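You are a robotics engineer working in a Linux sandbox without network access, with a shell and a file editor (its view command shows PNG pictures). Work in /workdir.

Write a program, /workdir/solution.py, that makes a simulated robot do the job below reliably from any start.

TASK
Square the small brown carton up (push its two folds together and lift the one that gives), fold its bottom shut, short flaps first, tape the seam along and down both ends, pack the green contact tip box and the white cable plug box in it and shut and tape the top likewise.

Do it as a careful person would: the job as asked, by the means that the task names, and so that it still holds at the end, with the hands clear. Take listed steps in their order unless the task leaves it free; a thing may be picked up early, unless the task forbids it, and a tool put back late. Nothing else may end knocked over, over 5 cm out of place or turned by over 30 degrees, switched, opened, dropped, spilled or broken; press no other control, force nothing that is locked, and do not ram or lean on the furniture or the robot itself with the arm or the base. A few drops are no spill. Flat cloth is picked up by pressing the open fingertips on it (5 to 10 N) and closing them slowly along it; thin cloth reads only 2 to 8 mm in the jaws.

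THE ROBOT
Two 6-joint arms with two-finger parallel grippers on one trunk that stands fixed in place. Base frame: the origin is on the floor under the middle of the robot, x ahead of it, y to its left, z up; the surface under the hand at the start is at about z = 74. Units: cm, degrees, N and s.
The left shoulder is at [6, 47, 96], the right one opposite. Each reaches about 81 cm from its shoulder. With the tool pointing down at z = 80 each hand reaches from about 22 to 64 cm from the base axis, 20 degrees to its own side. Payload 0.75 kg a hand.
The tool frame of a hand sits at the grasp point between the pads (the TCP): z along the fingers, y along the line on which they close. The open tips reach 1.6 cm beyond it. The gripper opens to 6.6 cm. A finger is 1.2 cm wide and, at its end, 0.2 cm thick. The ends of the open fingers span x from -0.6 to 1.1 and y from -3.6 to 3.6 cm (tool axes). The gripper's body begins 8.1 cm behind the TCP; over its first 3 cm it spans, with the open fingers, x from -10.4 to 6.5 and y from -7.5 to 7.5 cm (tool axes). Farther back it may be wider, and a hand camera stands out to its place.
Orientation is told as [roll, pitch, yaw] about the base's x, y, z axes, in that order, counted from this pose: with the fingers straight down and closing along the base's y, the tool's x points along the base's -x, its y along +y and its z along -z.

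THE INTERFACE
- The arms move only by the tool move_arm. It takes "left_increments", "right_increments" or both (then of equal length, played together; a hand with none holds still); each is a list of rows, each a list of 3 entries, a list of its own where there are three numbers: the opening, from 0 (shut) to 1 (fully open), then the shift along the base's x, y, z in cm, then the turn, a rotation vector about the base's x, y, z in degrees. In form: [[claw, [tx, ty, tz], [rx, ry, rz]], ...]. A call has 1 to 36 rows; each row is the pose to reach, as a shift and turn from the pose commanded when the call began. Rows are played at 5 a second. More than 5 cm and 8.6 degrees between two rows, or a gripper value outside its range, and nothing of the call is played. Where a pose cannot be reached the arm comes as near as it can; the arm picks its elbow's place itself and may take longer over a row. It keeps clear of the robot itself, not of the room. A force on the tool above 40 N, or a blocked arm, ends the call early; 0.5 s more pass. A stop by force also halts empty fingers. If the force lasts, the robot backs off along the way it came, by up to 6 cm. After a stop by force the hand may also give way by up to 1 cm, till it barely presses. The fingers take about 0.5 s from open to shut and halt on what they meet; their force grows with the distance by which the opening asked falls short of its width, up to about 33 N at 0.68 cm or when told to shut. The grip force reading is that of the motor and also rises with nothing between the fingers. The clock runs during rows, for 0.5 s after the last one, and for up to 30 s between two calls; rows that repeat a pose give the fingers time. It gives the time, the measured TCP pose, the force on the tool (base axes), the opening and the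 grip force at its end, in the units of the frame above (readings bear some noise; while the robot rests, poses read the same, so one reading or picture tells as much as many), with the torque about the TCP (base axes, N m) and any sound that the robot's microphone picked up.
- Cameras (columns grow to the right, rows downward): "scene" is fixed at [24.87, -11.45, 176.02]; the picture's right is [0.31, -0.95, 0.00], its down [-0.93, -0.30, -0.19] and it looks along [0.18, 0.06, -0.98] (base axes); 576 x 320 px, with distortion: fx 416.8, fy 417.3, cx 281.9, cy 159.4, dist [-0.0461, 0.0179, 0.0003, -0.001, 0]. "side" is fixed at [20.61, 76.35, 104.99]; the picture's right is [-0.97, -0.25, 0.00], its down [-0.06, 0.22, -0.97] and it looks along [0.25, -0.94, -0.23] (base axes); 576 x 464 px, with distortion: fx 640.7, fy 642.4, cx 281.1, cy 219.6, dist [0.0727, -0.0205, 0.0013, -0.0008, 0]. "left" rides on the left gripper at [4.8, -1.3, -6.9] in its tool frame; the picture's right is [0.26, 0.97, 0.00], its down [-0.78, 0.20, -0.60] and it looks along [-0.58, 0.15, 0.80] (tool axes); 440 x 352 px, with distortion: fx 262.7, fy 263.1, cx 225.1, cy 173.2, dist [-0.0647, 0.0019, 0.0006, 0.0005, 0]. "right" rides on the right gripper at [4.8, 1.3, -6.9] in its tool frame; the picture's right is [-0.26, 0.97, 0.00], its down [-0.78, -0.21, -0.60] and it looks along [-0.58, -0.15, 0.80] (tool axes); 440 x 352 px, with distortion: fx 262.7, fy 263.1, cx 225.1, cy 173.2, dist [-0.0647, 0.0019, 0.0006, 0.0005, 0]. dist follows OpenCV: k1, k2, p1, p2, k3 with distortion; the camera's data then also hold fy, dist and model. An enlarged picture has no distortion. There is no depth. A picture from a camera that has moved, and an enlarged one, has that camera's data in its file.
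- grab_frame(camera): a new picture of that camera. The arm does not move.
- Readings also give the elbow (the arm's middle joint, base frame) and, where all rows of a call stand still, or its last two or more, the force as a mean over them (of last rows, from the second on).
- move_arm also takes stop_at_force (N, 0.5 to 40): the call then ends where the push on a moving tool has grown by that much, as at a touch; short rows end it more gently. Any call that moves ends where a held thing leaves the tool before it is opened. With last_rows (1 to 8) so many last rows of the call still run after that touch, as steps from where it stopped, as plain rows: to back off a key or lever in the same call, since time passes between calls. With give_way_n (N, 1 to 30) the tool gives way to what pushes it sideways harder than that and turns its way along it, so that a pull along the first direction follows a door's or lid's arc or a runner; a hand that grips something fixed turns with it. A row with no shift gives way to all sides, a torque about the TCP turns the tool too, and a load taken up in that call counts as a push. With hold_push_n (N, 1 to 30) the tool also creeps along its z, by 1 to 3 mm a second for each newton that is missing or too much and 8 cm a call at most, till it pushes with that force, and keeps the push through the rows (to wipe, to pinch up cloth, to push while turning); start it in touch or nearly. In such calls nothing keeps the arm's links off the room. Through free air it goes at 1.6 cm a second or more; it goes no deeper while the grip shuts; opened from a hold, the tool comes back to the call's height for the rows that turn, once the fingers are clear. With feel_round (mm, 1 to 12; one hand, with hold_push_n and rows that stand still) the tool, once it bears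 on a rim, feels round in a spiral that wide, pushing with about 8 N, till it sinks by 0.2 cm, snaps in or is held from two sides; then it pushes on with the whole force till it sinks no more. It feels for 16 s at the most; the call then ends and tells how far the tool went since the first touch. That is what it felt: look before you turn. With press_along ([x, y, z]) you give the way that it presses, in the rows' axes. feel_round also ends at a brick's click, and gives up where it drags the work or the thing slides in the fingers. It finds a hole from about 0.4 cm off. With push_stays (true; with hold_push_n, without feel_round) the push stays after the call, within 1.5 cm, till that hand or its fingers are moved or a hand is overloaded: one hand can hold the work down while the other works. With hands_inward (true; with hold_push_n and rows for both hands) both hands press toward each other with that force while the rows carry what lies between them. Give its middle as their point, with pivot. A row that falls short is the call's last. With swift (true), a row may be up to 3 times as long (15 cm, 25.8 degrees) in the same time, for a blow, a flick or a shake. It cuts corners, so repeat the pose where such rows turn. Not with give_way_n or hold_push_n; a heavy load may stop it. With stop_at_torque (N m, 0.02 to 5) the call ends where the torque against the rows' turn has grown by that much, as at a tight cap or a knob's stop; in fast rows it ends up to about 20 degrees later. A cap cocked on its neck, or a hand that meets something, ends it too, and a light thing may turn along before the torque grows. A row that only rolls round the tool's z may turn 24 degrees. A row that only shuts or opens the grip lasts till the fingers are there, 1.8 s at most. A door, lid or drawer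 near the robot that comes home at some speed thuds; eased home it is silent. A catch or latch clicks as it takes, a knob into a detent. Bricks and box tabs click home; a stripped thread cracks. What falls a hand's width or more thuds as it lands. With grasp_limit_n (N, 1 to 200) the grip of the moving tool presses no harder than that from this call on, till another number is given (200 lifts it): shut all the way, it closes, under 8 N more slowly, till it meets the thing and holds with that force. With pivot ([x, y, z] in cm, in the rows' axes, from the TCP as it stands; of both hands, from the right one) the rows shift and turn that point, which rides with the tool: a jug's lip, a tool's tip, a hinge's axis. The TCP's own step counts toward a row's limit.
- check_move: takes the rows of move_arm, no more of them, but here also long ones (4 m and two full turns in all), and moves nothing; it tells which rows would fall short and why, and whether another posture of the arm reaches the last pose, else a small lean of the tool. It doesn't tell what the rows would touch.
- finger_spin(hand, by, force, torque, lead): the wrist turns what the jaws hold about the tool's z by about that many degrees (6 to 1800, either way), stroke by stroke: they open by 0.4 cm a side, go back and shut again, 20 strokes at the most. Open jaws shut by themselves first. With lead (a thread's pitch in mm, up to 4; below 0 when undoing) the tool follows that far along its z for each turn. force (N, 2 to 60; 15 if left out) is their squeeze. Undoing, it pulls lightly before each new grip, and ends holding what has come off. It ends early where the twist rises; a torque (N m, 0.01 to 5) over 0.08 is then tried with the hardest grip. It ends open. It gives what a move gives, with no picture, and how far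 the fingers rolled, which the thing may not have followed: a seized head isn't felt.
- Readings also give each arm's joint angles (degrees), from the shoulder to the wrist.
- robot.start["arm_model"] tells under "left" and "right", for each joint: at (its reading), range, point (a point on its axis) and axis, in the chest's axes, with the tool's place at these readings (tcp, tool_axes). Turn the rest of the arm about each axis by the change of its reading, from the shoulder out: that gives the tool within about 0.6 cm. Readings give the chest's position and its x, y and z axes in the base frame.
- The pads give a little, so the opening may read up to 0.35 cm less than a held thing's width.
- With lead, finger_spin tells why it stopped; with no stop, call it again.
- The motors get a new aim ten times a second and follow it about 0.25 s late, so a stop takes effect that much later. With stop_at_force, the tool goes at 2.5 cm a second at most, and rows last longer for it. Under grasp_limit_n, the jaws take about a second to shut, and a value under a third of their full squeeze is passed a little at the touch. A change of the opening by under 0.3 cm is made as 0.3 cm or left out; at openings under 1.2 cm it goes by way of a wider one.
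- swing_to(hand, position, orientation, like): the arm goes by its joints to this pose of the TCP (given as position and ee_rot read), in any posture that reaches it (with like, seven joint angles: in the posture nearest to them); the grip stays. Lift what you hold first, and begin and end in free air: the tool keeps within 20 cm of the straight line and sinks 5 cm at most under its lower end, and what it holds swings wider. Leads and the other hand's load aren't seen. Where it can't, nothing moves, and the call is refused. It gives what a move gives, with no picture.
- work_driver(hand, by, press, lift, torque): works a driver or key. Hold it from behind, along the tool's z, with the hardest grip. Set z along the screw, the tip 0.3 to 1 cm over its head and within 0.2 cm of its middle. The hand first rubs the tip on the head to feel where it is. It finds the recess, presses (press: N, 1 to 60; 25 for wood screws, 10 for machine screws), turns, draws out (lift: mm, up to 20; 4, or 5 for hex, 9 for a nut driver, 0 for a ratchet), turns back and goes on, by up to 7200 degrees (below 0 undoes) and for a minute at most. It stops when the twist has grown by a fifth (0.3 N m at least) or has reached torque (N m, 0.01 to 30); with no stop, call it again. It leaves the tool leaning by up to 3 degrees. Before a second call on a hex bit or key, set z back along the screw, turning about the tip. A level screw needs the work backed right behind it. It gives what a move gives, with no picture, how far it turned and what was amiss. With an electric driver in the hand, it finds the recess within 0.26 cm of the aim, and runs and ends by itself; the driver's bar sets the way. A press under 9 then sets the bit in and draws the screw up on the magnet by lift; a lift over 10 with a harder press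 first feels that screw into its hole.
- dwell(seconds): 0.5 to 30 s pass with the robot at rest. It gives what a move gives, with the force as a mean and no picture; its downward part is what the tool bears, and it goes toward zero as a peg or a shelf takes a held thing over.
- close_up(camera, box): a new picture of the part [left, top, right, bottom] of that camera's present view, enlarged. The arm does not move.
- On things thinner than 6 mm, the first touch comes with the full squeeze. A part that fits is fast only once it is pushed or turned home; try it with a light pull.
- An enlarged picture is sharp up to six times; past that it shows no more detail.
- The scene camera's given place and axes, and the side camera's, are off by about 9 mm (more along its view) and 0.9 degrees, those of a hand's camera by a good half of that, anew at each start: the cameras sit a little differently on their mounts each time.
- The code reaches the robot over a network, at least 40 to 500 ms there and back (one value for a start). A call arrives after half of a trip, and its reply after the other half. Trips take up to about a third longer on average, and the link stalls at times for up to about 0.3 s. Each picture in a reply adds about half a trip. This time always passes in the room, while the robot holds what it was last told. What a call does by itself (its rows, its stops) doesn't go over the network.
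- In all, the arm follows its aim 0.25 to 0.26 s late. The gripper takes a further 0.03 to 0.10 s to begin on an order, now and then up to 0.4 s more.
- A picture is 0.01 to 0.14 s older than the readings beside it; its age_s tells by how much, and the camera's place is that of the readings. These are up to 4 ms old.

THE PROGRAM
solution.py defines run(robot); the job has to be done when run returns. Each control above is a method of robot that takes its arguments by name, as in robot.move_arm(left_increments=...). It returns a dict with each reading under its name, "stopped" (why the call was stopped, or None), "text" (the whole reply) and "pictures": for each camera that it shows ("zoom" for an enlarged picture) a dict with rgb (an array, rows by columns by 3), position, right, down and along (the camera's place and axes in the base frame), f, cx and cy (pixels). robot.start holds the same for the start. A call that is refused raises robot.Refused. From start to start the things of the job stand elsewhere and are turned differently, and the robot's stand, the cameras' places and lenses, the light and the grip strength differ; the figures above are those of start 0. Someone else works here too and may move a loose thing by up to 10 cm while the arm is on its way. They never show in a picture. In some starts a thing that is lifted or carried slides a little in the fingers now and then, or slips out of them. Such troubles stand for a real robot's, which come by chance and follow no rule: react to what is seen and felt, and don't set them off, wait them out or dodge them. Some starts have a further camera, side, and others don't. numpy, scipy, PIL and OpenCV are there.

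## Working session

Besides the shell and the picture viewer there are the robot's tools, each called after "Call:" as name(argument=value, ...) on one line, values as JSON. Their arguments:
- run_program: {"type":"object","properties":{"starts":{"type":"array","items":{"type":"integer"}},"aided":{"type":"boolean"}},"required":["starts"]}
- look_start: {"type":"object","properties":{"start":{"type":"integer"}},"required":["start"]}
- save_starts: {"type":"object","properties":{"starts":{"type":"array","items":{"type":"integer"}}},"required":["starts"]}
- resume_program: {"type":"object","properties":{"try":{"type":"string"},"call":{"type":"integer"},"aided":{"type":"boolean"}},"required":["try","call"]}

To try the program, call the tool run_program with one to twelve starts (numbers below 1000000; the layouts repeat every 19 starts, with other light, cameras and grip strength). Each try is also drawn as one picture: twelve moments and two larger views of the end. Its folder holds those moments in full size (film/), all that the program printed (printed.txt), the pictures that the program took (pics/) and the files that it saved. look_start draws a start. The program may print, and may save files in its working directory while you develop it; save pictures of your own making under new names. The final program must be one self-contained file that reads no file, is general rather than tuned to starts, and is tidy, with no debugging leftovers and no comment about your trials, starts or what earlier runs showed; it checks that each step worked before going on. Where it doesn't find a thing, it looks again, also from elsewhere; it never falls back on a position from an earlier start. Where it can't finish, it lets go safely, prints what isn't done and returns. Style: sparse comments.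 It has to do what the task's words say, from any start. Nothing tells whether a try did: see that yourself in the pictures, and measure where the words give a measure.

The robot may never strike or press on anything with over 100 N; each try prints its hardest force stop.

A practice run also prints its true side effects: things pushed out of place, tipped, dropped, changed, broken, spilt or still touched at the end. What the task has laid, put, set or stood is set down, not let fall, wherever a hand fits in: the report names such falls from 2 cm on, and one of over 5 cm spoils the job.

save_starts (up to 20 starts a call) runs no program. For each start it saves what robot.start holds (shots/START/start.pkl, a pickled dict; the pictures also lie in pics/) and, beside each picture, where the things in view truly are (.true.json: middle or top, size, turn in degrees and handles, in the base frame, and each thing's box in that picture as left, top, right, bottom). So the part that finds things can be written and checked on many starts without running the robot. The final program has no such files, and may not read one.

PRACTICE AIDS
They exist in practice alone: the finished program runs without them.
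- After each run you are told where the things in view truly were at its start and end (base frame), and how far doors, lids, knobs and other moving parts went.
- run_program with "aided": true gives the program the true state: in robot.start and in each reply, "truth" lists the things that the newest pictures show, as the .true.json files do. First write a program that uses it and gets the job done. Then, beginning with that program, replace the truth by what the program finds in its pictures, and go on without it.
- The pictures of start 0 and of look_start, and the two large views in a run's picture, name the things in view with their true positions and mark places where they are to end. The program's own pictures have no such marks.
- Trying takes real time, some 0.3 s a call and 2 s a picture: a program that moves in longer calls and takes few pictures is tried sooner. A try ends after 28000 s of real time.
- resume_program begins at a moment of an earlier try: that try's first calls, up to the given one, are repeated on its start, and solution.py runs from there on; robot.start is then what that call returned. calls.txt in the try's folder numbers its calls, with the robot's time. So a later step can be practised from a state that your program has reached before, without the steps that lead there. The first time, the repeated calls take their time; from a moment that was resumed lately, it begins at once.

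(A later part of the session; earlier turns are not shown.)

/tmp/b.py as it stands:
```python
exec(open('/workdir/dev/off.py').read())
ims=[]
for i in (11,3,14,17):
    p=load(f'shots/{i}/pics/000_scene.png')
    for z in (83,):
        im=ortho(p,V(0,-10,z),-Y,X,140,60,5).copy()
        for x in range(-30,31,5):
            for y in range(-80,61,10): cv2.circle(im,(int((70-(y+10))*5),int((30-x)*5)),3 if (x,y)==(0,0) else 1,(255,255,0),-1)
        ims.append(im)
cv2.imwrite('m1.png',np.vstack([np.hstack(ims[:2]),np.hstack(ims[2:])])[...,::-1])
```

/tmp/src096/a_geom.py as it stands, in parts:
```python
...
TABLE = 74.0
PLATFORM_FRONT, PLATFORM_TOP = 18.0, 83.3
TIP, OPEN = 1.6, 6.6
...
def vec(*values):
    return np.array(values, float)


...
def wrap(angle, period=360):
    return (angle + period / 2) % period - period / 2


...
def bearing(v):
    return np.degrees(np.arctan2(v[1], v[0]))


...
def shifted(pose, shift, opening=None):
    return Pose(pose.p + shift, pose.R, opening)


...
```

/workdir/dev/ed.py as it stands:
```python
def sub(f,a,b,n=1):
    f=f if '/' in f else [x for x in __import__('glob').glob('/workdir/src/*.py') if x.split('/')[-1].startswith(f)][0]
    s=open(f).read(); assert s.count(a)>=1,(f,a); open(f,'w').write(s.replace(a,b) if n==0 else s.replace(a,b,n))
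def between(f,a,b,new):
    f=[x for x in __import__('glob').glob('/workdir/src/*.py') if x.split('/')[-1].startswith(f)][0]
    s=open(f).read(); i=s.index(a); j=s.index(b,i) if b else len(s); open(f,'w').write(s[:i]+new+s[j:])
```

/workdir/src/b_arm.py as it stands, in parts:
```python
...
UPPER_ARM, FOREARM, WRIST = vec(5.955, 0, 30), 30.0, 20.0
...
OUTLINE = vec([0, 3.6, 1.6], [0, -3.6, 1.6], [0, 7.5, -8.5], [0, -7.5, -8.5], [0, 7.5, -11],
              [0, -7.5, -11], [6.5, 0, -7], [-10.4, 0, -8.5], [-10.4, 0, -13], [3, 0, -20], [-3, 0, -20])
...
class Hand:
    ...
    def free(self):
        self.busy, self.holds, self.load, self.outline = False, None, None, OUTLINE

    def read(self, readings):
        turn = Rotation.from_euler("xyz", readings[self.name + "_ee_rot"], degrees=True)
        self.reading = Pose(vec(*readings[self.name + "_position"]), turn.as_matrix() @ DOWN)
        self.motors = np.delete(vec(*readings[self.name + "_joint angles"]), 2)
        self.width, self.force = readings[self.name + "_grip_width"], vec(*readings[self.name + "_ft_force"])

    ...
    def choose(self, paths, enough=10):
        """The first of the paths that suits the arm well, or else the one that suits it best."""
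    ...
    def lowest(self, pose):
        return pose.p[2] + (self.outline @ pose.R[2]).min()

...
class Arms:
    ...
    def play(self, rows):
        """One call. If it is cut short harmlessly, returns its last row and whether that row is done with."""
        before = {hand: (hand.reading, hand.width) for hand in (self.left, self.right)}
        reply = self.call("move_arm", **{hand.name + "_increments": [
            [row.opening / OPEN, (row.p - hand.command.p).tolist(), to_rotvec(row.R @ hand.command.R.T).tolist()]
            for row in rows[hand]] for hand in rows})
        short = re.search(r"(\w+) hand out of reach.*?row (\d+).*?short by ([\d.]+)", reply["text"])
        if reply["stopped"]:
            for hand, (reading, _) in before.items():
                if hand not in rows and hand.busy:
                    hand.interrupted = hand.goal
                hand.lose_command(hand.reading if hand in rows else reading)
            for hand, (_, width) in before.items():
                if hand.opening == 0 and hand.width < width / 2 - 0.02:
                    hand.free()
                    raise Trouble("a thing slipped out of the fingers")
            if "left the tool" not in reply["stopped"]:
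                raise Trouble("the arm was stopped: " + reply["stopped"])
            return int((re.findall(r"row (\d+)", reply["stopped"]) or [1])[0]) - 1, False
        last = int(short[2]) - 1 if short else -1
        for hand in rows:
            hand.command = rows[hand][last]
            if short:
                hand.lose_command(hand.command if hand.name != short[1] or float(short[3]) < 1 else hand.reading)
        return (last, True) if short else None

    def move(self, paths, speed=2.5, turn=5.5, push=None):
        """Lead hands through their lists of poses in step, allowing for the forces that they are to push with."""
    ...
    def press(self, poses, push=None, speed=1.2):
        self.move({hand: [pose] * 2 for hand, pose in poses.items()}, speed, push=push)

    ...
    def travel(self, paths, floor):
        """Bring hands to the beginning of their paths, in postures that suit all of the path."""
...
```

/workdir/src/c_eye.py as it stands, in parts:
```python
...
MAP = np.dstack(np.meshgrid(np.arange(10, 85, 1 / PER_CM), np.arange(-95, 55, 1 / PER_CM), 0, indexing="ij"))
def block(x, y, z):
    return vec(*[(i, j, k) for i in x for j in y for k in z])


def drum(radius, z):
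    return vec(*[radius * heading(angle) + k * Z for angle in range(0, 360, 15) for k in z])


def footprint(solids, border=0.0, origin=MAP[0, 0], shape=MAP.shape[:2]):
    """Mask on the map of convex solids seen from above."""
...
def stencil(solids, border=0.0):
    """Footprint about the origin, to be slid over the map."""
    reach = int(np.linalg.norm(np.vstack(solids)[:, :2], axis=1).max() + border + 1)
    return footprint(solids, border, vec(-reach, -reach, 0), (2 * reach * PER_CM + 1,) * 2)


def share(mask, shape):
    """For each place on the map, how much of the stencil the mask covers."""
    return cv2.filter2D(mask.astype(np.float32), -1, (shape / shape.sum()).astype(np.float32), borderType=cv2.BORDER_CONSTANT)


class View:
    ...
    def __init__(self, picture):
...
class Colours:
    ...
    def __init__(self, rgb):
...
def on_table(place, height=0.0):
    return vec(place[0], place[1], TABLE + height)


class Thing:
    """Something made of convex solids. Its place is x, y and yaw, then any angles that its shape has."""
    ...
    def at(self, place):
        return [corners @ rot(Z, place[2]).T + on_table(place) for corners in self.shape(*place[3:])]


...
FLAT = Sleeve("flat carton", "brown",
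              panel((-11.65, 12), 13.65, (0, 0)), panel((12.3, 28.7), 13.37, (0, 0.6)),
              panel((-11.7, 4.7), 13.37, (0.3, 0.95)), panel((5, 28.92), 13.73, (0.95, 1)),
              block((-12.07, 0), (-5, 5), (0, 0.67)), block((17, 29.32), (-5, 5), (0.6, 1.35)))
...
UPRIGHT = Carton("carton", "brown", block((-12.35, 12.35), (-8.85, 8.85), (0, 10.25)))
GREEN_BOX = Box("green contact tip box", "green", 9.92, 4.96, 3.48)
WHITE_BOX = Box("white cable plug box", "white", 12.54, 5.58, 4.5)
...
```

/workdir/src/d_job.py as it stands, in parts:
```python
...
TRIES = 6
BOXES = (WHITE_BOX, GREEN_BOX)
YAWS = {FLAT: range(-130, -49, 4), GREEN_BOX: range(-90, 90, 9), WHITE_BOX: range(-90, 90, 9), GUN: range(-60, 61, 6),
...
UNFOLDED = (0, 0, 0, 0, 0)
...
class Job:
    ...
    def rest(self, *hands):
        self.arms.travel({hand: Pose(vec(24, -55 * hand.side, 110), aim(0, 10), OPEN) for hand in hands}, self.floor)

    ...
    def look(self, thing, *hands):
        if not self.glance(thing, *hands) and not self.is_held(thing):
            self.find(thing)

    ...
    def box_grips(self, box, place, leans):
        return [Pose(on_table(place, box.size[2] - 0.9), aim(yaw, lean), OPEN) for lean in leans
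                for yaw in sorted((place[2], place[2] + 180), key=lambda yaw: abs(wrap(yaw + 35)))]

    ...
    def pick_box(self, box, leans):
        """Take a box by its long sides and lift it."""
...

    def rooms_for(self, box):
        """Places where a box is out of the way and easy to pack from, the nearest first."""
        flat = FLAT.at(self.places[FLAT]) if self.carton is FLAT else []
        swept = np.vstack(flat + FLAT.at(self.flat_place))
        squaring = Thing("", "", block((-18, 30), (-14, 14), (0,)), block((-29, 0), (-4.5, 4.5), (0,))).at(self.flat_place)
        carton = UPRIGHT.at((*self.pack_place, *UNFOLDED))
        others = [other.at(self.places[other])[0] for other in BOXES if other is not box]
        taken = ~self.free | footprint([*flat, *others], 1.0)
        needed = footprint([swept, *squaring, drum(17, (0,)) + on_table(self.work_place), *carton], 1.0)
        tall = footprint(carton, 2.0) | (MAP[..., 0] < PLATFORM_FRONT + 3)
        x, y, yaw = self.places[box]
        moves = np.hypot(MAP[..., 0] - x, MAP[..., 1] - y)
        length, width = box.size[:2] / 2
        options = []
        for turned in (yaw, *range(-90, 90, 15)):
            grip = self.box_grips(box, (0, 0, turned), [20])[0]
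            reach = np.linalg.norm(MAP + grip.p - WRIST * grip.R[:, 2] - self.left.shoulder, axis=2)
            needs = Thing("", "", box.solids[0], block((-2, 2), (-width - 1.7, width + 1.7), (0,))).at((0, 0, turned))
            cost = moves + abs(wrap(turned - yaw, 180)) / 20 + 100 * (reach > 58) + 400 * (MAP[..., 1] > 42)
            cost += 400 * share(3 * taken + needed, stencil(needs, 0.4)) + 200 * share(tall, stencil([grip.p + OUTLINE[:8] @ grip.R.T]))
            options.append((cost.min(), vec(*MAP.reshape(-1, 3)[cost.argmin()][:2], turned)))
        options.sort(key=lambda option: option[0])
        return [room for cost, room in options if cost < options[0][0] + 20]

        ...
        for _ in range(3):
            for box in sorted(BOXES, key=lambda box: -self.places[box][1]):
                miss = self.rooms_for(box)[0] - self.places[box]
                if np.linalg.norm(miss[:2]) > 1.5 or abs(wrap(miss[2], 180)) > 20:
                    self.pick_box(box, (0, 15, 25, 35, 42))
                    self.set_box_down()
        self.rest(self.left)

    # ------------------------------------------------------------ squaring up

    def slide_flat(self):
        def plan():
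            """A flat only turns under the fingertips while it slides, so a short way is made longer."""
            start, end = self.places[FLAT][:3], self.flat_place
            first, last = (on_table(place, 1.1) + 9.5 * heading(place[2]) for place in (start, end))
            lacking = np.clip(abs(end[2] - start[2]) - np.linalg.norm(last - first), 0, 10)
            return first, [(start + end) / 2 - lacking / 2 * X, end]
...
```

```bash
cd /workdir && cat src/dev_head.py; cat dev/b.py; ls dev
```

```text
# ---- dev
import json, pickle, base64, time, traceback, zlib
np.set_printoptions(precision=2, suppress=True, linewidth=200)
CAP=1250
MOCK=globals().get('MOCK',False)
def log(*a):
    open('log.txt','a').write(' '.join(f'{x:.2f}' if isinstance(x,(float,np.floating)) else str(x) for x in a)+'\n')
class Spy:
    "counts calls, logs odd replies"
    def __init__(s,robot,n=0): s.r=robot; s.n=n; s.cap=n+CAP; s.start=robot.start; s.Refused=robot.Refused; s.truth=robot.start.get('truth'); s.last={}
    def __getattr__(s,name):
        if name.startswith('__'): raise AttributeError(name)
        def f(**kw):
            try: r=getattr(s.r,name)(**kw)
            except s.r.Refused as e:
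                log('  refused',name,str(e)[:200]); s.n+=1; raise
            s.n+=1
            if s.n>s.cap: raise RuntimeError('too many calls')
            if r.get('truth'): s.truth=r['truth']
            if name in('move_arm','swing_to','dwell'):
                s.last=r
                extra=[l for l in r['text'].split('\n') if l and not l.startswith(('clock','left_','right_','chest','left joints','right joints','stops so far'))]
                if extra and not MOCK: log('  >>',s.n,' | '.join(extra)[:200])
            return r
        return f
def things(t):
    if isinstance(t,dict): t=t.get('things',t)
    return {x['name'].replace('small brown carton','c').replace(' bottom flap','B').replace(' top flap','T').replace(' wall','W').replace('c ','').strip():x for x in t or []}
def tell(t,skip=('bus bar','shirt','cloth','leaflet','box','gun','rag','towel','inside')):
    T=things(t); W=[T[n]['now'] if n!='backW' else 180-T[n]['now'] for n in ('leftW','rightW','backW') if n in T]
    return (f'W{W[0]:.1f} ' if W else '')+' '.join(f"{n}:{x['now']:.0f}" if 'now' in x else f"{n}:{x.get('centre',x.get('top'))} y{x.get('yaw')} t{x.get('tilt')}" for n,x in sorted(T.items()) if not any(k in n for k in skip) and abs(x.get('now',2))>1.5 and n[-1]!='W')
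JOB=None
def errs(h): return f"{h.name[0]}{h.at.p-h.goal.p}"
def probe(tag,pic=False,cam='scene'):
    r=JOB.arms.robot
    if pic: r.grab_frame(camera=cam)
    log('  ',r.n,tag,errs(JOB.left),errs(JOB.right),tell(r.truth) if pic else '')
_travel=Arms.travel
def _travel2(self,paths,*a,**k):
    _travel(self,paths,*a,**k)
    for h in paths:
        d=np.abs(h.q-h.motors-h.offsets).max()
        if d>8: log('  !! posture',self.robot.n,h.name,h.q,h.motors)
Arms.travel=_travel2
_cal=Eyes.calibrate
def _cal2(self,shots,places):
    pickle.dump({'shots':[(s[0],{k:v for k,v in s[1].__dict__.items() if k!='colours'},s[2]) for s in shots],'places':list(places.values())},open('cal.pkl','wb'))
    ok=_cal(self,shots,places); log('  cal',ok,len(shots),self.arms.left.offsets,self.arms.right.offsets); return ok
Eyes.calibrate=_cal2
TN={'flat carton':'c','carton':'c','tape gun':'red tape gun'}
_loc=Eyes.locate
def true_place(thing,truth):
    T=things(truth); t=T.get(TN.get(thing.name,thing.name))
    if not t or 'centre' not in t: return None
    c=vec(*t['centre'])
    if thing is GUN: c=c+rot(Z,t['yaw'])@vec(3.45,1.07,0)
    if isinstance(thing,Carton):
        W=[T[n]['now'] if n!='backW' else 180-T[n]['now'] for n in ('leftW','rightW','backW') if n in T] or [90]
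        c=c+8.68*heading(t['yaw']+(W[0] if thing is UPTURNED else -90))
    return vec(c[0],c[1],t['yaw'])
def _loc2(self,thing,guess,views,*a,**k):
    p=_loc(self,thing,guess,views,*a,**k); t=true_place(thing,self.arms.robot.truth); e=''
    if t is not None and p is not None: e=np.r_[p[:2]-t[:2],wrap(p[2]-t[2],180)].round(1)
    if not MOCK and (isinstance(thing,Carton) or thing is GUN or p is None):
        pickle.dump((thing.name,thing.size[2],guess,[{k:v for k,v in w.__dict__.items() if k!='colours'} for w in views],self.arms.robot.truth),open(f'loc_{self.arms.robot.n}.pkl','wb'))
    log('  see',self.arms.robot.n,thing.name[:5],len(views),p.round(1) if p is not None else f'None near {guess.round()}',e); return p
Eyes.locate=_loc2
NAMED={n:v for n,v in globals().items() if isinstance(v,Thing)}
class _P(pickle.Pickler):
    def persistent_id(s,o):
        if isinstance(o,Thing): return ('T',next(n for n,v in NAMED.items() if v is o),None)
        if isinstance(o,Pose): return ('P',pickle.dumps(tuple(o)),None)
class _U(pickle.Unpickler):
    def persistent_load(s,i): return NAMED[i[1]] if i[0]=='T' else Pose(*pickle.loads(i[1]))
def dump(job):
    import io
    o=job.eyes.overhead[1]; o={k:(v[:1,:1] if k=='rgb' else v) for k,v in o.__dict__.items() if k!='colours'}
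    d={k:v for k,v in job.__dict__.items() if k not in('arms','eyes','left','right')}
    f=io.BytesIO(); _P(f).dump(([h.__dict__ for h in (job.left,job.right)],(job.eyes.corrections,job.eyes.calibrated),o,d,job.arms.robot.n,job.arms.rips,[b.size for b in BOXES])); return zlib.compress(f.getvalue())
def undump(b):
    import io
    return _U(io.BytesIO(zlib.decompress(b))).load()
def restore(robot,b):
    hs,cor,o,d,n,rips,sizes=undump(b); job=Job.__new__(Job); job.__dict__.update(d)
    for bx,s in zip(BOXES,sizes): bx.__init__(bx.name,bx.colour,*s)
    A=job.arms=Arms.__new__(Arms); A.robot=Spy(robot,n); A.rips=rips
    for x in hs:
        h=Hand.__new__(Hand); h.__dict__.update(x); setattr(A,h.name,h); setattr(job,h.name,h)
    E=job.eyes=Eyes.__new__(Eyes); E.arms=A; E.corrections,E.calibrated=cor; v=View.__new__(View); v.__dict__.update(o); E.overhead=('scene',v,None); return job
def mark(name):
    JOB.arms.robot.dwell(seconds=0.5)
    open(f'state_{name}.bin','wb').write(dump(JOB)); log('MARK',name,JOB.arms.robot.n)
def pick(robot):
    S=robot.start
    if 'arm_model' in S and S.get('clock',0)==0: return next((p for p in PLANS if not p[1]),PLANS[0])
    def far(p):
        hs,_,o,*_=undump(base64.b64decode(p[1]))
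        if 'left_joint angles' in S: return sum(np.abs(np.delete(S[h['name']+'_joint angles'],2)-h['motors']).sum() for h in hs)
        c=vec(*next(iter(S['pictures'].values()))['position']); return min(np.linalg.norm(c-o['position']),*(np.linalg.norm(c-h['reading'][0]) for h in hs))
    return min((p for p in PLANS if p[1]),key=far)
def run(robot):
    global JOB,STATE
    STEPS,STATE=pick(robot)
    JOB=restore(robot,base64.b64decode(STATE)) if STATE else Job(Spy(robot))
    try:
        for i,s in enumerate(STEPS):
            eval(s if "(" in s else f"attempt({s})",globals(),{n:getattr(JOB,n) for n in dir(JOB)})
            mark(''.join(c for c in s if c.isalnum() or c=='_')+('T' if JOB.carton is UPRIGHT and s not in('pack','turn_upright') else ''))
            if s=='survey': log('  lay',JOB.edge,JOB.flat_place,JOB.work_place,JOB.pack_place)
    except Exception as e: log('FAILED',traceback.format_exc()[-500:] if not isinstance(e,Trouble) else str(e)+' @ '+'>'.join(f.name for f in traceback.extract_tb(e.__traceback__)[2:]))
if MOCK:
    def _sq(self):
        if self.places[FLAT][3]<80: self.break_open(); self.bend_over()
    Job.square_up=_sq
    def _cb(self):
        for b in BOXES*2: self.places[b]=self.rooms_for(b)[0]
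        for i,b in ((6,GREEN_BOX),(7,WHITE_BOX)): w=self.arms.robot.r.world; w[i]=(b.at(self.places[b])[0],w[i][1])
    Job.mock_clear=_cb
    def _sg(self): self.gun_hold=held(11,0,0); return True
    Job.see_hold=_sg
    Job.tape_shows=lambda self,*a:np.array([True])
    Job.check_level=lambda self,*a:None
    def _so(self,c):
        if c in self.places: self.carton=c; self.rest(self.left,self.right)
        return self.carton is c
    Job.stands_open=_so
    _PK=set(); _pb=Job.pack_box
    def _pb2(self,b,t): _pb(self,b,t); _PK.add(b)
    Job.pack_box=_pb2; Job.is_packed=lambda self,b: b in _PK
    _call=Arms.call
    def _call2(self,c,**k): self.rips+=1; return _call(self,c,**k)
    Arms.call=_call2
    _gl=Job.glance
    Job.glance=lambda self,thing,*h: _gl(self,thing,*h) if thing in BOXES and not STATE else True
    _se=Job.search; Job.search_sleeve=lambda self: self.places[FLAT]
    Job.search=lambda self,thing: self.places[thing] if thing in self.places and (STATE or thing is not FLAT and thing not in BOXES) else _se(self,thing)
def F():
    r=JOB.arms.robot.last or JOB.arms.robot.start; return f" F l{vec(*r['left_ft_force']).round()} r{vec(*r['right_ft_force']).round()}"
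def rec(tag=''):
    r=JOB.arms.robot.last
    for h in (JOB.left,JOB.right):
        q=h.solve(h.command,h.motors)
        if q is not None: open('dq.txt','a').write(json.dumps([h.name,str(tag),(q-h.motors).tolist(),h.motors.tolist(),list(r[h.name+'_ft_force']),list(r[h.name+'_moment']),h.lag.tolist()])+'\n')
def gshow(tag,cam='scene'):
    r=JOB.arms.robot; h=JOB.right; F_=F(); r.grab_frame(camera=cam); T=things(r.truth); g=T.get('red tape gun')
    if MOCK or not g or 'centre' not in g: log('  ',r.n,tag,errs(h),F_); return
    C=vec(*g['centre']); H=vec(*g['handles'][0]); G=h.at.R@GUN_HOLD.R.T; d=vec(9.35,1.65,0.1)
    def f(x):
        M=Rotation.from_rotvec(x).as_matrix()@G; e=[*((M@d-(C-H))/0.06),(np.degrees(np.arccos(M[2,2]))-g['tilt'])/0.4,*(G.T@x/vec(.02,.2,.2))]
        e.append(np.hypot(M[0,0],M[1,0])*wrap(bearing(M[:,0])-g['yaw'])/0.4); return e
    x=least_squares(f,np.zeros(3)).x; M=Rotation.from_rotvec(x).as_matrix()@G; P=H+M@vec(23.15,-3.3,0)
    c=true_place(JOB.carton,r.truth) if 'c' in T else JOB.places[JOB.carton]
    if JOB.carton is UPRIGHT: pass
    yaw=c[2]+180*round((JOB.places[JOB.carton][2]-c[2])/180)
    log('  ',r.n,tag,'roller',((P-on_table(c,JOB.carton.size[2]))@rot(Z,yaw)).round(1),'dev',(G.T@np.degrees(x)).round(),'e',(h.at.p-h.goal.p).round(1),'w',h.width,'c',c.round(1))
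def cshow(tag):
    r=JOB.arms.robot; f=F(); r.grab_frame(camera='scene'); T=things(r.truth); c=T.get('c',{})
    log('  ',r.n,tag,errs(JOB.left),errs(JOB.right),f,c.get('centre'),c.get('yaw'),c.get('tilt'))
#!/usr/bin/env python3
"""b.py 'steps' | 'steps@run:mark' ...  ('...' in steps = the rest of the job); -m also dry-runs"""
import sys,base64,glob,os,subprocess
os.chdir('/workdir')

exec(open('dev/order.py').read())
args=[a for a in sys.argv[1:] if a!='-m']
head=''.join(open(f).read() for f in sorted(glob.glob('src/[a-z]_*.py'))+['src/dev_head.py']+glob.glob('/tmp/extra.py'))
def expand(steps,mark):
    o=[]; i=NAMES.index(mark)+1 if mark else 0
    for s in steps.split():
        if s=='...': o+=ALL[i:]
        elif s.startswith('..'): j=NAMES.index(s[2:])+1; o+=ALL[i:j]; i=j
        else: o.append(s)
    return o
plans=[]
for a in args:
    steps,_,at=a.partition('@'); state=None; st=0; mark=None
    if at:
        run,mark=at.split(':'); d=glob.glob('runs/'+run.replace('/','_start'))[0]; state=base64.b64encode(open(f'{d}/state_{mark}.bin','rb').read())
        print('resume',d[5:],[l for l in open(d+'/log.txt') if l.startswith('MARK '+mark+' ')][-1].split()[2]); st=int(d.split('start')[1])
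    plans.append((expand(steps,mark if mark in NAMES else None),state,st))
if '-m' in sys.argv:
    for p in plans:
        open('solution.py','w').write(head+f'PLANS = {[p[:2]]}\n')
        out=subprocess.run(['python3','dev/mock.py',str(p[2]%19)],capture_output=True,text=True); L=[l[:220] for l in (out.stdout+out.stderr).splitlines() if l and not l.startswith(('  ','MARK'))]
        print('\n'.join(L[:3]+L[3:][-6:]))
open('solution.py','w').write(head+f'PLANS = {[p[:2] for p in plans]}\n'); subprocess.run(['python3','-m','py_compile','solution.py'])
b.py
build.sh
cal.py
dq.py
ed.py
env.py
g.sh
k.py
l.sh
last.sh
lay.py
lib0.py
lib1.py
loc.py
mk.sh
mock.py
mockall.sh
mont.py
off.py
order.py
pic.py
pics.py
s.sh
steps.sh
vgun.py
vloc.py
vroom.py
w.py
```

```bash
cd /workdir && for f in env.py ed.py vroom.py s.sh g.sh w.py vgun.py pics.py order.py; do echo "## $f"; cat dev/$f; done; echo; cat /tmp/vg.py
```

```text
## env.py
import glob,json,pickle,re,sys
exec(''.join(open(_f).read() for _f in sorted(glob.glob('/workdir/src/[a-z]_*.py'))))
from PIL import Image
np.set_printoptions(precision=2, suppress=True, linewidth=200)
def load(f):
    p=json.load(open(f.replace('.png','.json')))
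    p={k:(np.array(v) if isinstance(v,list) else v) for k,v in p.items()}
    p['rgb']=np.array(Image.open(f).convert('RGB')); return p
def tr(i):
    T={}
    for f in glob.glob(f'/workdir/shots/{i%19}/pics/000_*.true.json'):
        t=json.load(open(f)); t=t if isinstance(t,list) else t['things']
        for x in t: T[x['name']]=x
    return T
def draw(view,solids,col=(255,255,0),im=None):
    im=view.rgb.copy() if im is None else im
    for c in solids: cv2.polylines(im,[cv2.convexHull((view.project(c)*16).astype(np.int32))],True,col,1,cv2.LINE_AA,4)
    return im
def sheet(ims,cols,f='/workdir/m1.png',s=1):
    ims=[cv2.resize(i,None,fx=s,fy=s,interpolation=cv2.INTER_AREA) for i in ims]
    h=max(i.shape[0] for i in ims); w=max(i.shape[1] for i in ims); W=np.zeros((h*((len(ims)+cols-1)//cols),w*cols,3),np.uint8)
    for k,i in enumerate(ims): W[k//cols*h:k//cols*h+i.shape[0],k%cols*w:k%cols*w+i.shape[1]]=i
    cv2.imwrite(f,W[...,::-1])
S0=pickle.load(open('/workdir/shots/0/start.pkl','rb')); HL,HR=Hand('left',S0),Hand('right',S0)
def flat(T):
    "front wall centre and yaw of the flat carton from truth"
    n='small brown carton'
    if n in T: return vec(*T[n]['centre'][:2],T[n]['yaw'])
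    ax=[T[k]['axis'] for k in (n+' back bottom flap',) if k in T]+[[-T[k]['axis'][1],T[k]['axis'][0]] for k in (n+' back wall',) if k in T]
    yaw=bearing(np.mean([a[:2] for a in ax],0)); return vec(*(vec(*T[n+' back wall']['centre'])-17*heading(yaw))[:2],yaw)
## ed.py
def sub(f,a,b,n=1):
    f=f if '/' in f else [x for x in __import__('glob').glob('/workdir/src/*.py') if x.split('/')[-1].startswith(f)][0]
    s=open(f).read(); assert s.count(a)>=1,(f,a); open(f,'w').write(s.replace(a,b) if n==0 else s.replace(a,b,n))
def between(f,a,b,new):
    f=[x for x in __import__('glob').glob('/workdir/src/*.py') if x.split('/')[-1].startswith(f)][0]
    s=open(f).read(); i=s.index(a); j=s.index(b,i) if b else len(s); open(f,'w').write(s[:i]+new+s[j:])
## vroom.py
"""vroom.py RUN starts : simulate parking offline from the survey state, draw"""
import sys,pickle,glob,os
os.chdir('/workdir')
MOCK=False
exec(''.join(open(f).read() for f in sorted(glob.glob('src/[a-z]_*.py'))+['src/dev_head.py']))
def log(*a): print(*a)
class R0: start={}; Refused=Exception
def load(run,mark='survey'):
    return restore(R0(),open(f'runs/{run.replace("/","_start")}/state_{mark}.bin','rb').read())
def outline(im,solids,col):
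    for c in solids: cv2.polylines(im,[cv2.convexHull(((c-MAP[0,0])[:,1::-1]*PER_CM*2).astype(np.int32))],True,col,1)
def picture(J,extra=()):
    im=cv2.resize(np.dstack([J.free*90+40]*3).astype(np.uint8),None,fx=2,fy=2,interpolation=cv2.INTER_NEAREST)
    outline(im,FLAT.at(J.flat_place),(0,200,255)); outline(im,UPRIGHT.at((*J.pack_place,*UNFOLDED))[:1],(255,160,0))
    outline(im,Thing("", "", block((-18, 30), (-14, 14), (0,)), block((-29, 0), (-4.5, 4.5), (0,))).at(J.flat_place),(0,120,160))
    outline(im,[drum(17,(0,))+on_table(J.work_place)],(200,100,0))
    for solids,col in extra: outline(im,solids,col)
    return im[:400,420:][::-1,::-1]
if __name__=='__main__':
    ims=[]
    for s in sys.argv[1:]:
        J=load(s); ex=[(b.at(J.places[b]),(90,90,255)) for b in BOXES]+[(FLAT.at(J.places[FLAT]),(0,90,90))]; out=[]
        def pick(box,*a): J.left.holds=box; J.box_lean=20
        def put(room=None):
            b=J.left.holds; J.places[b]=J.rooms_for(b)[0] if room is None else room; out.append(b.name[0]+str(J.places[b].round())); J.left.holds=None
        J.pick_box=pick; J.set_box_down=put; J.rest=lambda *a:None
        J.clear_boxes(); print(s,J.edge.round(),' '.join(out))
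        ex+=[(WHITE_BOX.at(J.places[WHITE_BOX]),(255,255,255)),(GREEN_BOX.at(J.places[GREEN_BOX]),(0,255,0))]
        im=picture(J,ex).copy(); cv2.putText(im,s,(5,20),0,.6,(0,255,255),2); ims.append(im)
    while len(ims)%4: ims.append(ims[0]*0)
    cv2.imwrite('m1.png',cv2.resize(np.vstack([np.hstack(ims[i:i+4]) for i in range(0,len(ims),4)]),None,fx=.8,fy=.8,interpolation=cv2.INTER_AREA))
## s.sh
#!/bin/bash
# s.sh run [n] : last marks and failure of each start of a run
cd /workdir; for d in $(ls -d runs/${1}_*/ | sort -V); do echo "== $d $(grep ^MARK $d/log.txt | tail -1)"; grep -v "^MARK" $d/log.txt | tail -${2:-3} | cut -c1-${W:-200}; done
## g.sh
#!/bin/bash
# g.sh RUN/start pattern : compact roller log
cd /workdir; grep "roller\|>> .*heard\|tilt\|hold\|RETRY\|  tape " runs/${1/\//_start}/log.txt | python3 -c "
import sys,re
out=[]
for l in sys.stdin:
    l=re.sub(r'np.float64|array|[()]','',l); l=re.sub(r'(\d\.\d)\d+',r'\1',l); l=re.sub(r' +',' ',l).strip(); l=re.sub(r' c \[.*','',l).replace('[ ','[').replace(', ',',')
    out.append(l)
h=''
for l in out:
    if l.startswith('>>'): h+=' '+l.split('heard:')[1]; continue
    if re.search(r'''$2''',l): print(l,h)
    h=''
"
## w.py
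#!/usr/bin/env python3
"""w.py RUN starts... : wall presses, compact: up_goal/depth -> true (along,across,up) twist width rip"""
import sys,re,glob
for s in sys.argv[2:] or sorted(int(d.split('start')[1]) for d in glob.glob(f'/workdir/runs/{sys.argv[1]}_*')):
    print('==',s); rip=''; out=''
    for l in open(f'/workdir/runs/{sys.argv[1]}_start{s}/log.txt'):
        l=re.sub(r'np.float64|array|[()]','',l)
        if '>>' in l and 'heard' in l: rip+='R'*l.count('rip')+'S'*l.count('snap'); continue
        if 'hold' in l: out+='\n'+l.split(']')[0].strip()+']'
        m=re.match(r'\s*(\d+) (-?13\.5), (-?[\d.]+), (-?[\d.]+),.*roller \[(.*?)\] dev \[(.*?)\].* w ([\d.]+)',l)
        if m:
            r=[float(x) for x in m[5].split()]; d=[float(x) for x in m[6].split()]
            if m[2]!=globals().get('last'): out+='\n  '+m[2]+':'
            last=m[2]; out+=f' {m[3]}/{float(m[4]):.1f}>{r[2]:.1f},{r[1]:.1f},t{d[2]:.0f}{rip}'
        if 'roller' in l: rip=''
    print(out.strip()); last=None
## vgun.py
import sys,pickle,glob,os
os.chdir('/workdir')
exec(''.join(open(f).read() for f in sorted(glob.glob('src/[a-z]_*.py'))+['src/dev_head.py']))
def log(*a): print(*a)
def true_dev(tool,truth):
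    g=things(truth).get('red tape gun')
    if not g or 'centre' not in g: return None
    C=vec(*g['centre']); H=vec(*g['handles'][0]); G=tool.R@GUN_HOLD.R.T; d=vec(9.35,1.65,0.1)
    def f(x):
        M=Rotation.from_rotvec(x).as_matrix()@G; e=[*((M@d-(C-H))/0.06),(np.degrees(np.arccos(M[2,2]))-g['tilt'])/0.4,*(G.T@x/vec(.02,.2,.2))]
        e.append(np.hypot(M[0,0],M[1,0])*wrap(bearing(M[:,0])-g['yaw'])/0.4); return e
    x=least_squares(f,np.zeros(3)).x; M=Rotation.from_rotvec(x).as_matrix()@G
    return G.T@np.degrees(x), H+M@vec(23.15,-3.3,0)
def cases(pat='096_start*'):
    for f in sorted(glob.glob(f'runs/{pat}/gun_*.pkl'),key=lambda f:(f.split('/')[1],int(f.split('_')[-1][:-4]))):
        z,tool,truth,place=pickle.load(open(f,'rb')); v=View.__new__(View); v.__dict__.update(z['zoom'])
        yield f.split('/')[1][4:]+':'+f.split('_')[-1][:-4],v,Pose(*tool),truth
def draw(view,solids,rays=None,col=(255,255,255)):
    im=view.rgb.copy()
    for c in solids: cv2.polylines(im,[cv2.convexHull(view.project(c).astype(np.int32))],True,col,1)
    if rays is not None:
        for p in view.middle+view.focal*rays[:,:2]: cv2.circle(im,tuple(p.astype(int)),2,(0,255,0),-1)
    return im
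def sheet(ims,cols,s=.7):
    ims=[cv2.resize(i,(int(576*s),int(320*s)),interpolation=cv2.INTER_AREA) for i in ims]
    while len(ims)%cols: ims.append(ims[0]*0)
    cv2.imwrite('m1.png',np.vstack([np.hstack(ims[i:i+cols]) for i in range(0,len(ims),cols)])[...,::-1])
## pics.py
#!/usr/bin/env python3
"""pics.py RUN/s:n ... : montage by call numbers from several tries; C=cols S=scale"""
import sys,glob,os
sys.path.insert(0,'/workdir/dev'); from mont import mont
def pic(run,n):
    d='/workdir/runs/'+run.replace('/','_start')
    calls=[l for l in open(d+'/calls.txt')]
    pics=sorted((f for f in glob.glob(d+'/pics/*.png') if not os.path.basename(f).startswith('000')),key=lambda f:int(os.path.basename(f).split('_')[0]))
    shots=[int(l.split()[0].rstrip(':')) for l in calls if 'grab_frame' in l or 'close_up' in l]
    shots=shots[len(shots)-len(pics):] if len(shots)>len(pics) else shots
    return pics[min(range(len(shots)),key=lambda i:abs(shots[i]-int(n)))]
if __name__=='__main__':
    mont([pic(*a.split(':')) for a in sys.argv[1:]],'/workdir/m1.png',int(os.environ.get('C',3)),float(os.environ.get('S',.7)))
## order.py
ALL="survey clear_boxes square_up stand_up shut_flaps tape turn_upright pack shut_flaps tape".split()
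NAMES=ALL[:-2]+['shut_flapsT','tapeT']

exec(open('/workdir/dev/vgun.py').read())
C=[]
for f in sorted(glob.glob('runs/097_start*/gun_*.pkl'))+sorted(glob.glob('runs/096_start[034579]/gun_*.pkl')):
    z,tool,truth,place=pickle.load(open(f,'rb')); v=View.__new__(View); v.__dict__.update(z['zoom']); tool=Pose(*tool)
    t=true_dev(tool,truth)
    d=os.path.dirname(f); n=int(f.split('_')[-1][:-4]); err=None
    for l in open(d+'/log.txt'):
        m=re.match(r'  see (\d+) carto \d \[.*?\] \[(.*?)\]',l)
        if m and int(m[1])<n: err=vec(*map(float,m[2].split()))
    if t is not None and err is not None and abs(err[:2]).max()<1.5 and 'start12/gun_43' not in f: C.append((f,v,tool,t,err))
print(len(C))
def H(d,t,s,w=0,v=0): return Pose(GUN_HOLD.p+vec(s,v,w),from_rotvec((0,d,t)).T@GUN_HOLD.R)
def test(label,solids,spread,least=0.55,colour='warm'):
    th=Thing('g',colour,*solids); E=[]
    for name,v,tool,t,err in C:
        def gun(x): h=H(*x); return [tool.p+(c-h.p)@h.R@tool.R.T for c in solids]
        x0=np.r_[9,np.zeros(len(spread)-1)]
        x,u,f=fit_outlines(lambda x:([v],[gun(x)]),x0,vec(*spread),[th],3)
        h=H(*x); P=tool.p+(ROLLER-h.p)@h.R@tool.R.T; G=tool.R@GUN_HOLD.R.T@from_rotvec(t[0])
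        E.append([*((P-t[1]-vec(*err[:2],0))@G),f,x[0]-t[0][1]])
    E=np.array(E); ok=E[:,3]>least
    print(label,'ok',ok.sum(),'mean uvw',E[ok,:3].mean(0),'sd',E[ok,:3].std(0),'max',np.abs(E[ok,:3]-E[ok,:3].mean(0)).max(0),'fit',np.percentile(E[:,3],[10,50]),'droop',E[ok,4].mean().round(1),E[ok,4].std().round(1))
    return E
S=HANGING_GUN.solids
if __name__=='__main__':
    test('now',S,(6,1,2))
    test('shift',S,(6,1,2,0.5))
    test('shift2',S,(6,1,2,0.5,0.3))
    test('shift2',S,(6,0.3,2,0.5,0.3))
    for hb in (block((-18.4,-5.6),(-3.9,-1.7),(1.4,4.4)),block((-18,-5.6),(-3.9,-1.7),(1.5,4.5)),block((-18.4,-5.6),(-3.8,-1.8),(1.6,4.6))):
        test('handle',(S[0],hb,S[2]),(6,0.5,2,0.5,0.3))
```

```bash
cd /workdir && cp -r src /tmp/src_ctx13 && python3 - <<'E'
exec(open('dev/ed.py').read())
sub('b_','[row.opening / OPEN, (row.p','[min(row.opening / OPEN, 1), (row.p')
between('d_','    def rooms_for(self, box):','    # ------------------------------------------------------------ squaring up','''    def rooms_for(self, box, others, lean=20):
        """Places where a box is out of the way and easy to pack from, the nearest first."""
        flat = FLAT.at(self.places[FLAT]) if self.carton is FLAT else []
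        swept = np.vstack(flat + FLAT.at(self.flat_place))
        squaring = Thing("", "", block((-18, 30), (-14, 14), (0,)), block((-29, 0), (-4.5, 4.5), (0,))).at(self.flat_place)
        carton = UPRIGHT.at((*self.pack_place, *UNFOLDED))
        taken = ~self.free | footprint([*flat, *others], 1.0)
        needed = footprint([swept, *squaring, drum(17, (0,)) + on_table(self.work_place), *carton], 1.0)
        tall = footprint(carton, 2.0) | (MAP[..., 0] < PLATFORM_FRONT + 3)
        x, y, yaw = self.places[box]
        moves = np.hypot(MAP[..., 0] - x, MAP[..., 1] - y)
        width = box.size[1] / 2
        options = []
        for turned in (yaw, *range(-90, 90, 15)):
            grip = self.box_grips(box, (0, 0, turned), [lean])[0]
            reach = np.linalg.norm(MAP + grip.p - WRIST * grip.R[:, 2] - self.left.shoulder, axis=2)
            needs = Thing("", "", box.solids[0], block((-2, 2), (-width - 1.7, width + 1.7), (0,))).at((0, 0, turned))
            cost = moves + abs(wrap(turned - yaw, 180)) / 20 + 1000 * (reach > 58) + 400 * (MAP[..., 1] > 42)
            cost += 400 * share(3 * taken + needed, stencil(needs, 0.4)) + 200 * share(tall, stencil([grip.p + OUTLINE[:8] @ grip.R.T]))
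            options.append((cost.min(), vec(*MAP.reshape(-1, 3)[cost.argmin()][:2], turned)))
        options.sort(key=lambda option: option[0])
        return [room for cost, room in options if cost < options[0][0] + 20]

    def parking(self, box, lean=20):
        """The long white box has the first choice of room."""
        if box is WHITE_BOX:
            return self.rooms_for(box, GREEN_BOX.at(self.places[GREEN_BOX]), lean)
        return self.rooms_for(box, WHITE_BOX.at(self.places[WHITE_BOX]) + WHITE_BOX.at(self.rooms_for(WHITE_BOX, [])[0]), lean)

    def set_box_down(self):
        """Park the box in hand, or else put it back where it was."""
        hand, box = self.left, self.left.holds
        above, down = hand.choose([shifted(grip, (TABLE + up - hand.lowest(grip)) * Z) for up in (6, -0.2)]
                                  for room in (*self.parking(box, self.box_lean), self.places[box])
                                  for grip in self.box_grips(box, room, [self.box_lean]))
        self.arms.travel({hand: [above, down]}, 82 if self.carton is FLAT else self.floor)
        self.arms.press({hand: down._replace(opening=0)}, speed=1.0)
        hand.free()
        self.arms.grip(hand, OPEN)
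        self.arms.move({hand: above})
        self.places[box] = vec(*down.p[:2], bearing(down.R[:, 1]) - 90)
        self.look(box, hand)

    def clear_boxes(self):
        for box in BOXES * 3:
            miss = self.parking(box)[0] - self.places[box]
            if np.linalg.norm(miss[:2]) > 1.5 or abs(wrap(miss[2], 180)) > 20:
                self.pick_box(box, (20, 28, 12, 35, 42, 0))
                self.set_box_down()
        self.rest(self.left)

''')
sub('d_','BOXES = (WHITE_BOX, GREEN_BOX)','BOXES = (GREEN_BOX, WHITE_BOX)')
sub('dev/vroom.py',"J.rooms_for(b)[0] if room is None else room","J.parking(b)[0] if room is None else room")
sub('dev_',"self.places[b]=self.rooms_for(b)[0]","self.places[b]=self.parking(b)[0]")
sub('dev_',"for bx,s in zip(BOXES,sizes): bx.__init__(bx.name,bx.colour,*s)","for bx,s in zip(BOXES,sorted(sizes,key=lambda s:s[0])): bx.__init__(bx.name,bx.colour,*s)")
E
time python3 dev/vroom.py 097/{1,3,5,8,9,10,12,14,15,16,17,18} 096/{0,2,4,6,7,11,13}
```

```text
097/1 36.0 g[42. 26. 60.] w[ 60.  20. -87.]
097/3 37.0 g[42. 22. 75.] w[ 62.  19. -75.]
097/5 31.0 g[ 38.  23. -71.] w[ 57.  14. -78.]
097/8 26.0 g[ 37.  21. -15.] w[ 55.  13. -90.]
097/9 31.0 g[38. 21. 66.]
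097/10 26.0 g[33. 16. 60.] w[ 55.  13. -90.]
097/12 26.0 g[ 34.  17. -65.] w[ 55.  13. -90.]
097/14 31.0 g[44. 22.  0.] w[ 57.  13. -90.]
097/15 26.0 g[ 33.  16. -34.] w[ 55.  13. -90.]
097/16 20.0 g[54. 16. 75.] w[28. 15. 60.]
097/17 31.0 g[38. 21. 15.] w[ 57.  13. -90.]
097/18 27.0 g[33. 16. 60.]
096/0 26.0 g[37. 21. 76.] w[ 53.  21. -15.]
096/2 26.0 g[ 33.  16. -15.] w[ 55.  13. -90.]
096/4 26.0 g[ 33.  16. -42.] w[ 55.  13. -90.]
096/6 27.0 g[ 34.  18. -27.] w[55. 17. 75.]
096/7 26.0 g[43. 29.  4.] w[ 55.  20. -90.]
096/11 21.0 w[52. 21.  0.]
096/13 26.0 g[ 33.  14. -45.] w[ 55.  10. -75.]
real	0m53.189s
user	0m49.086s
sys	0m2.929s
```

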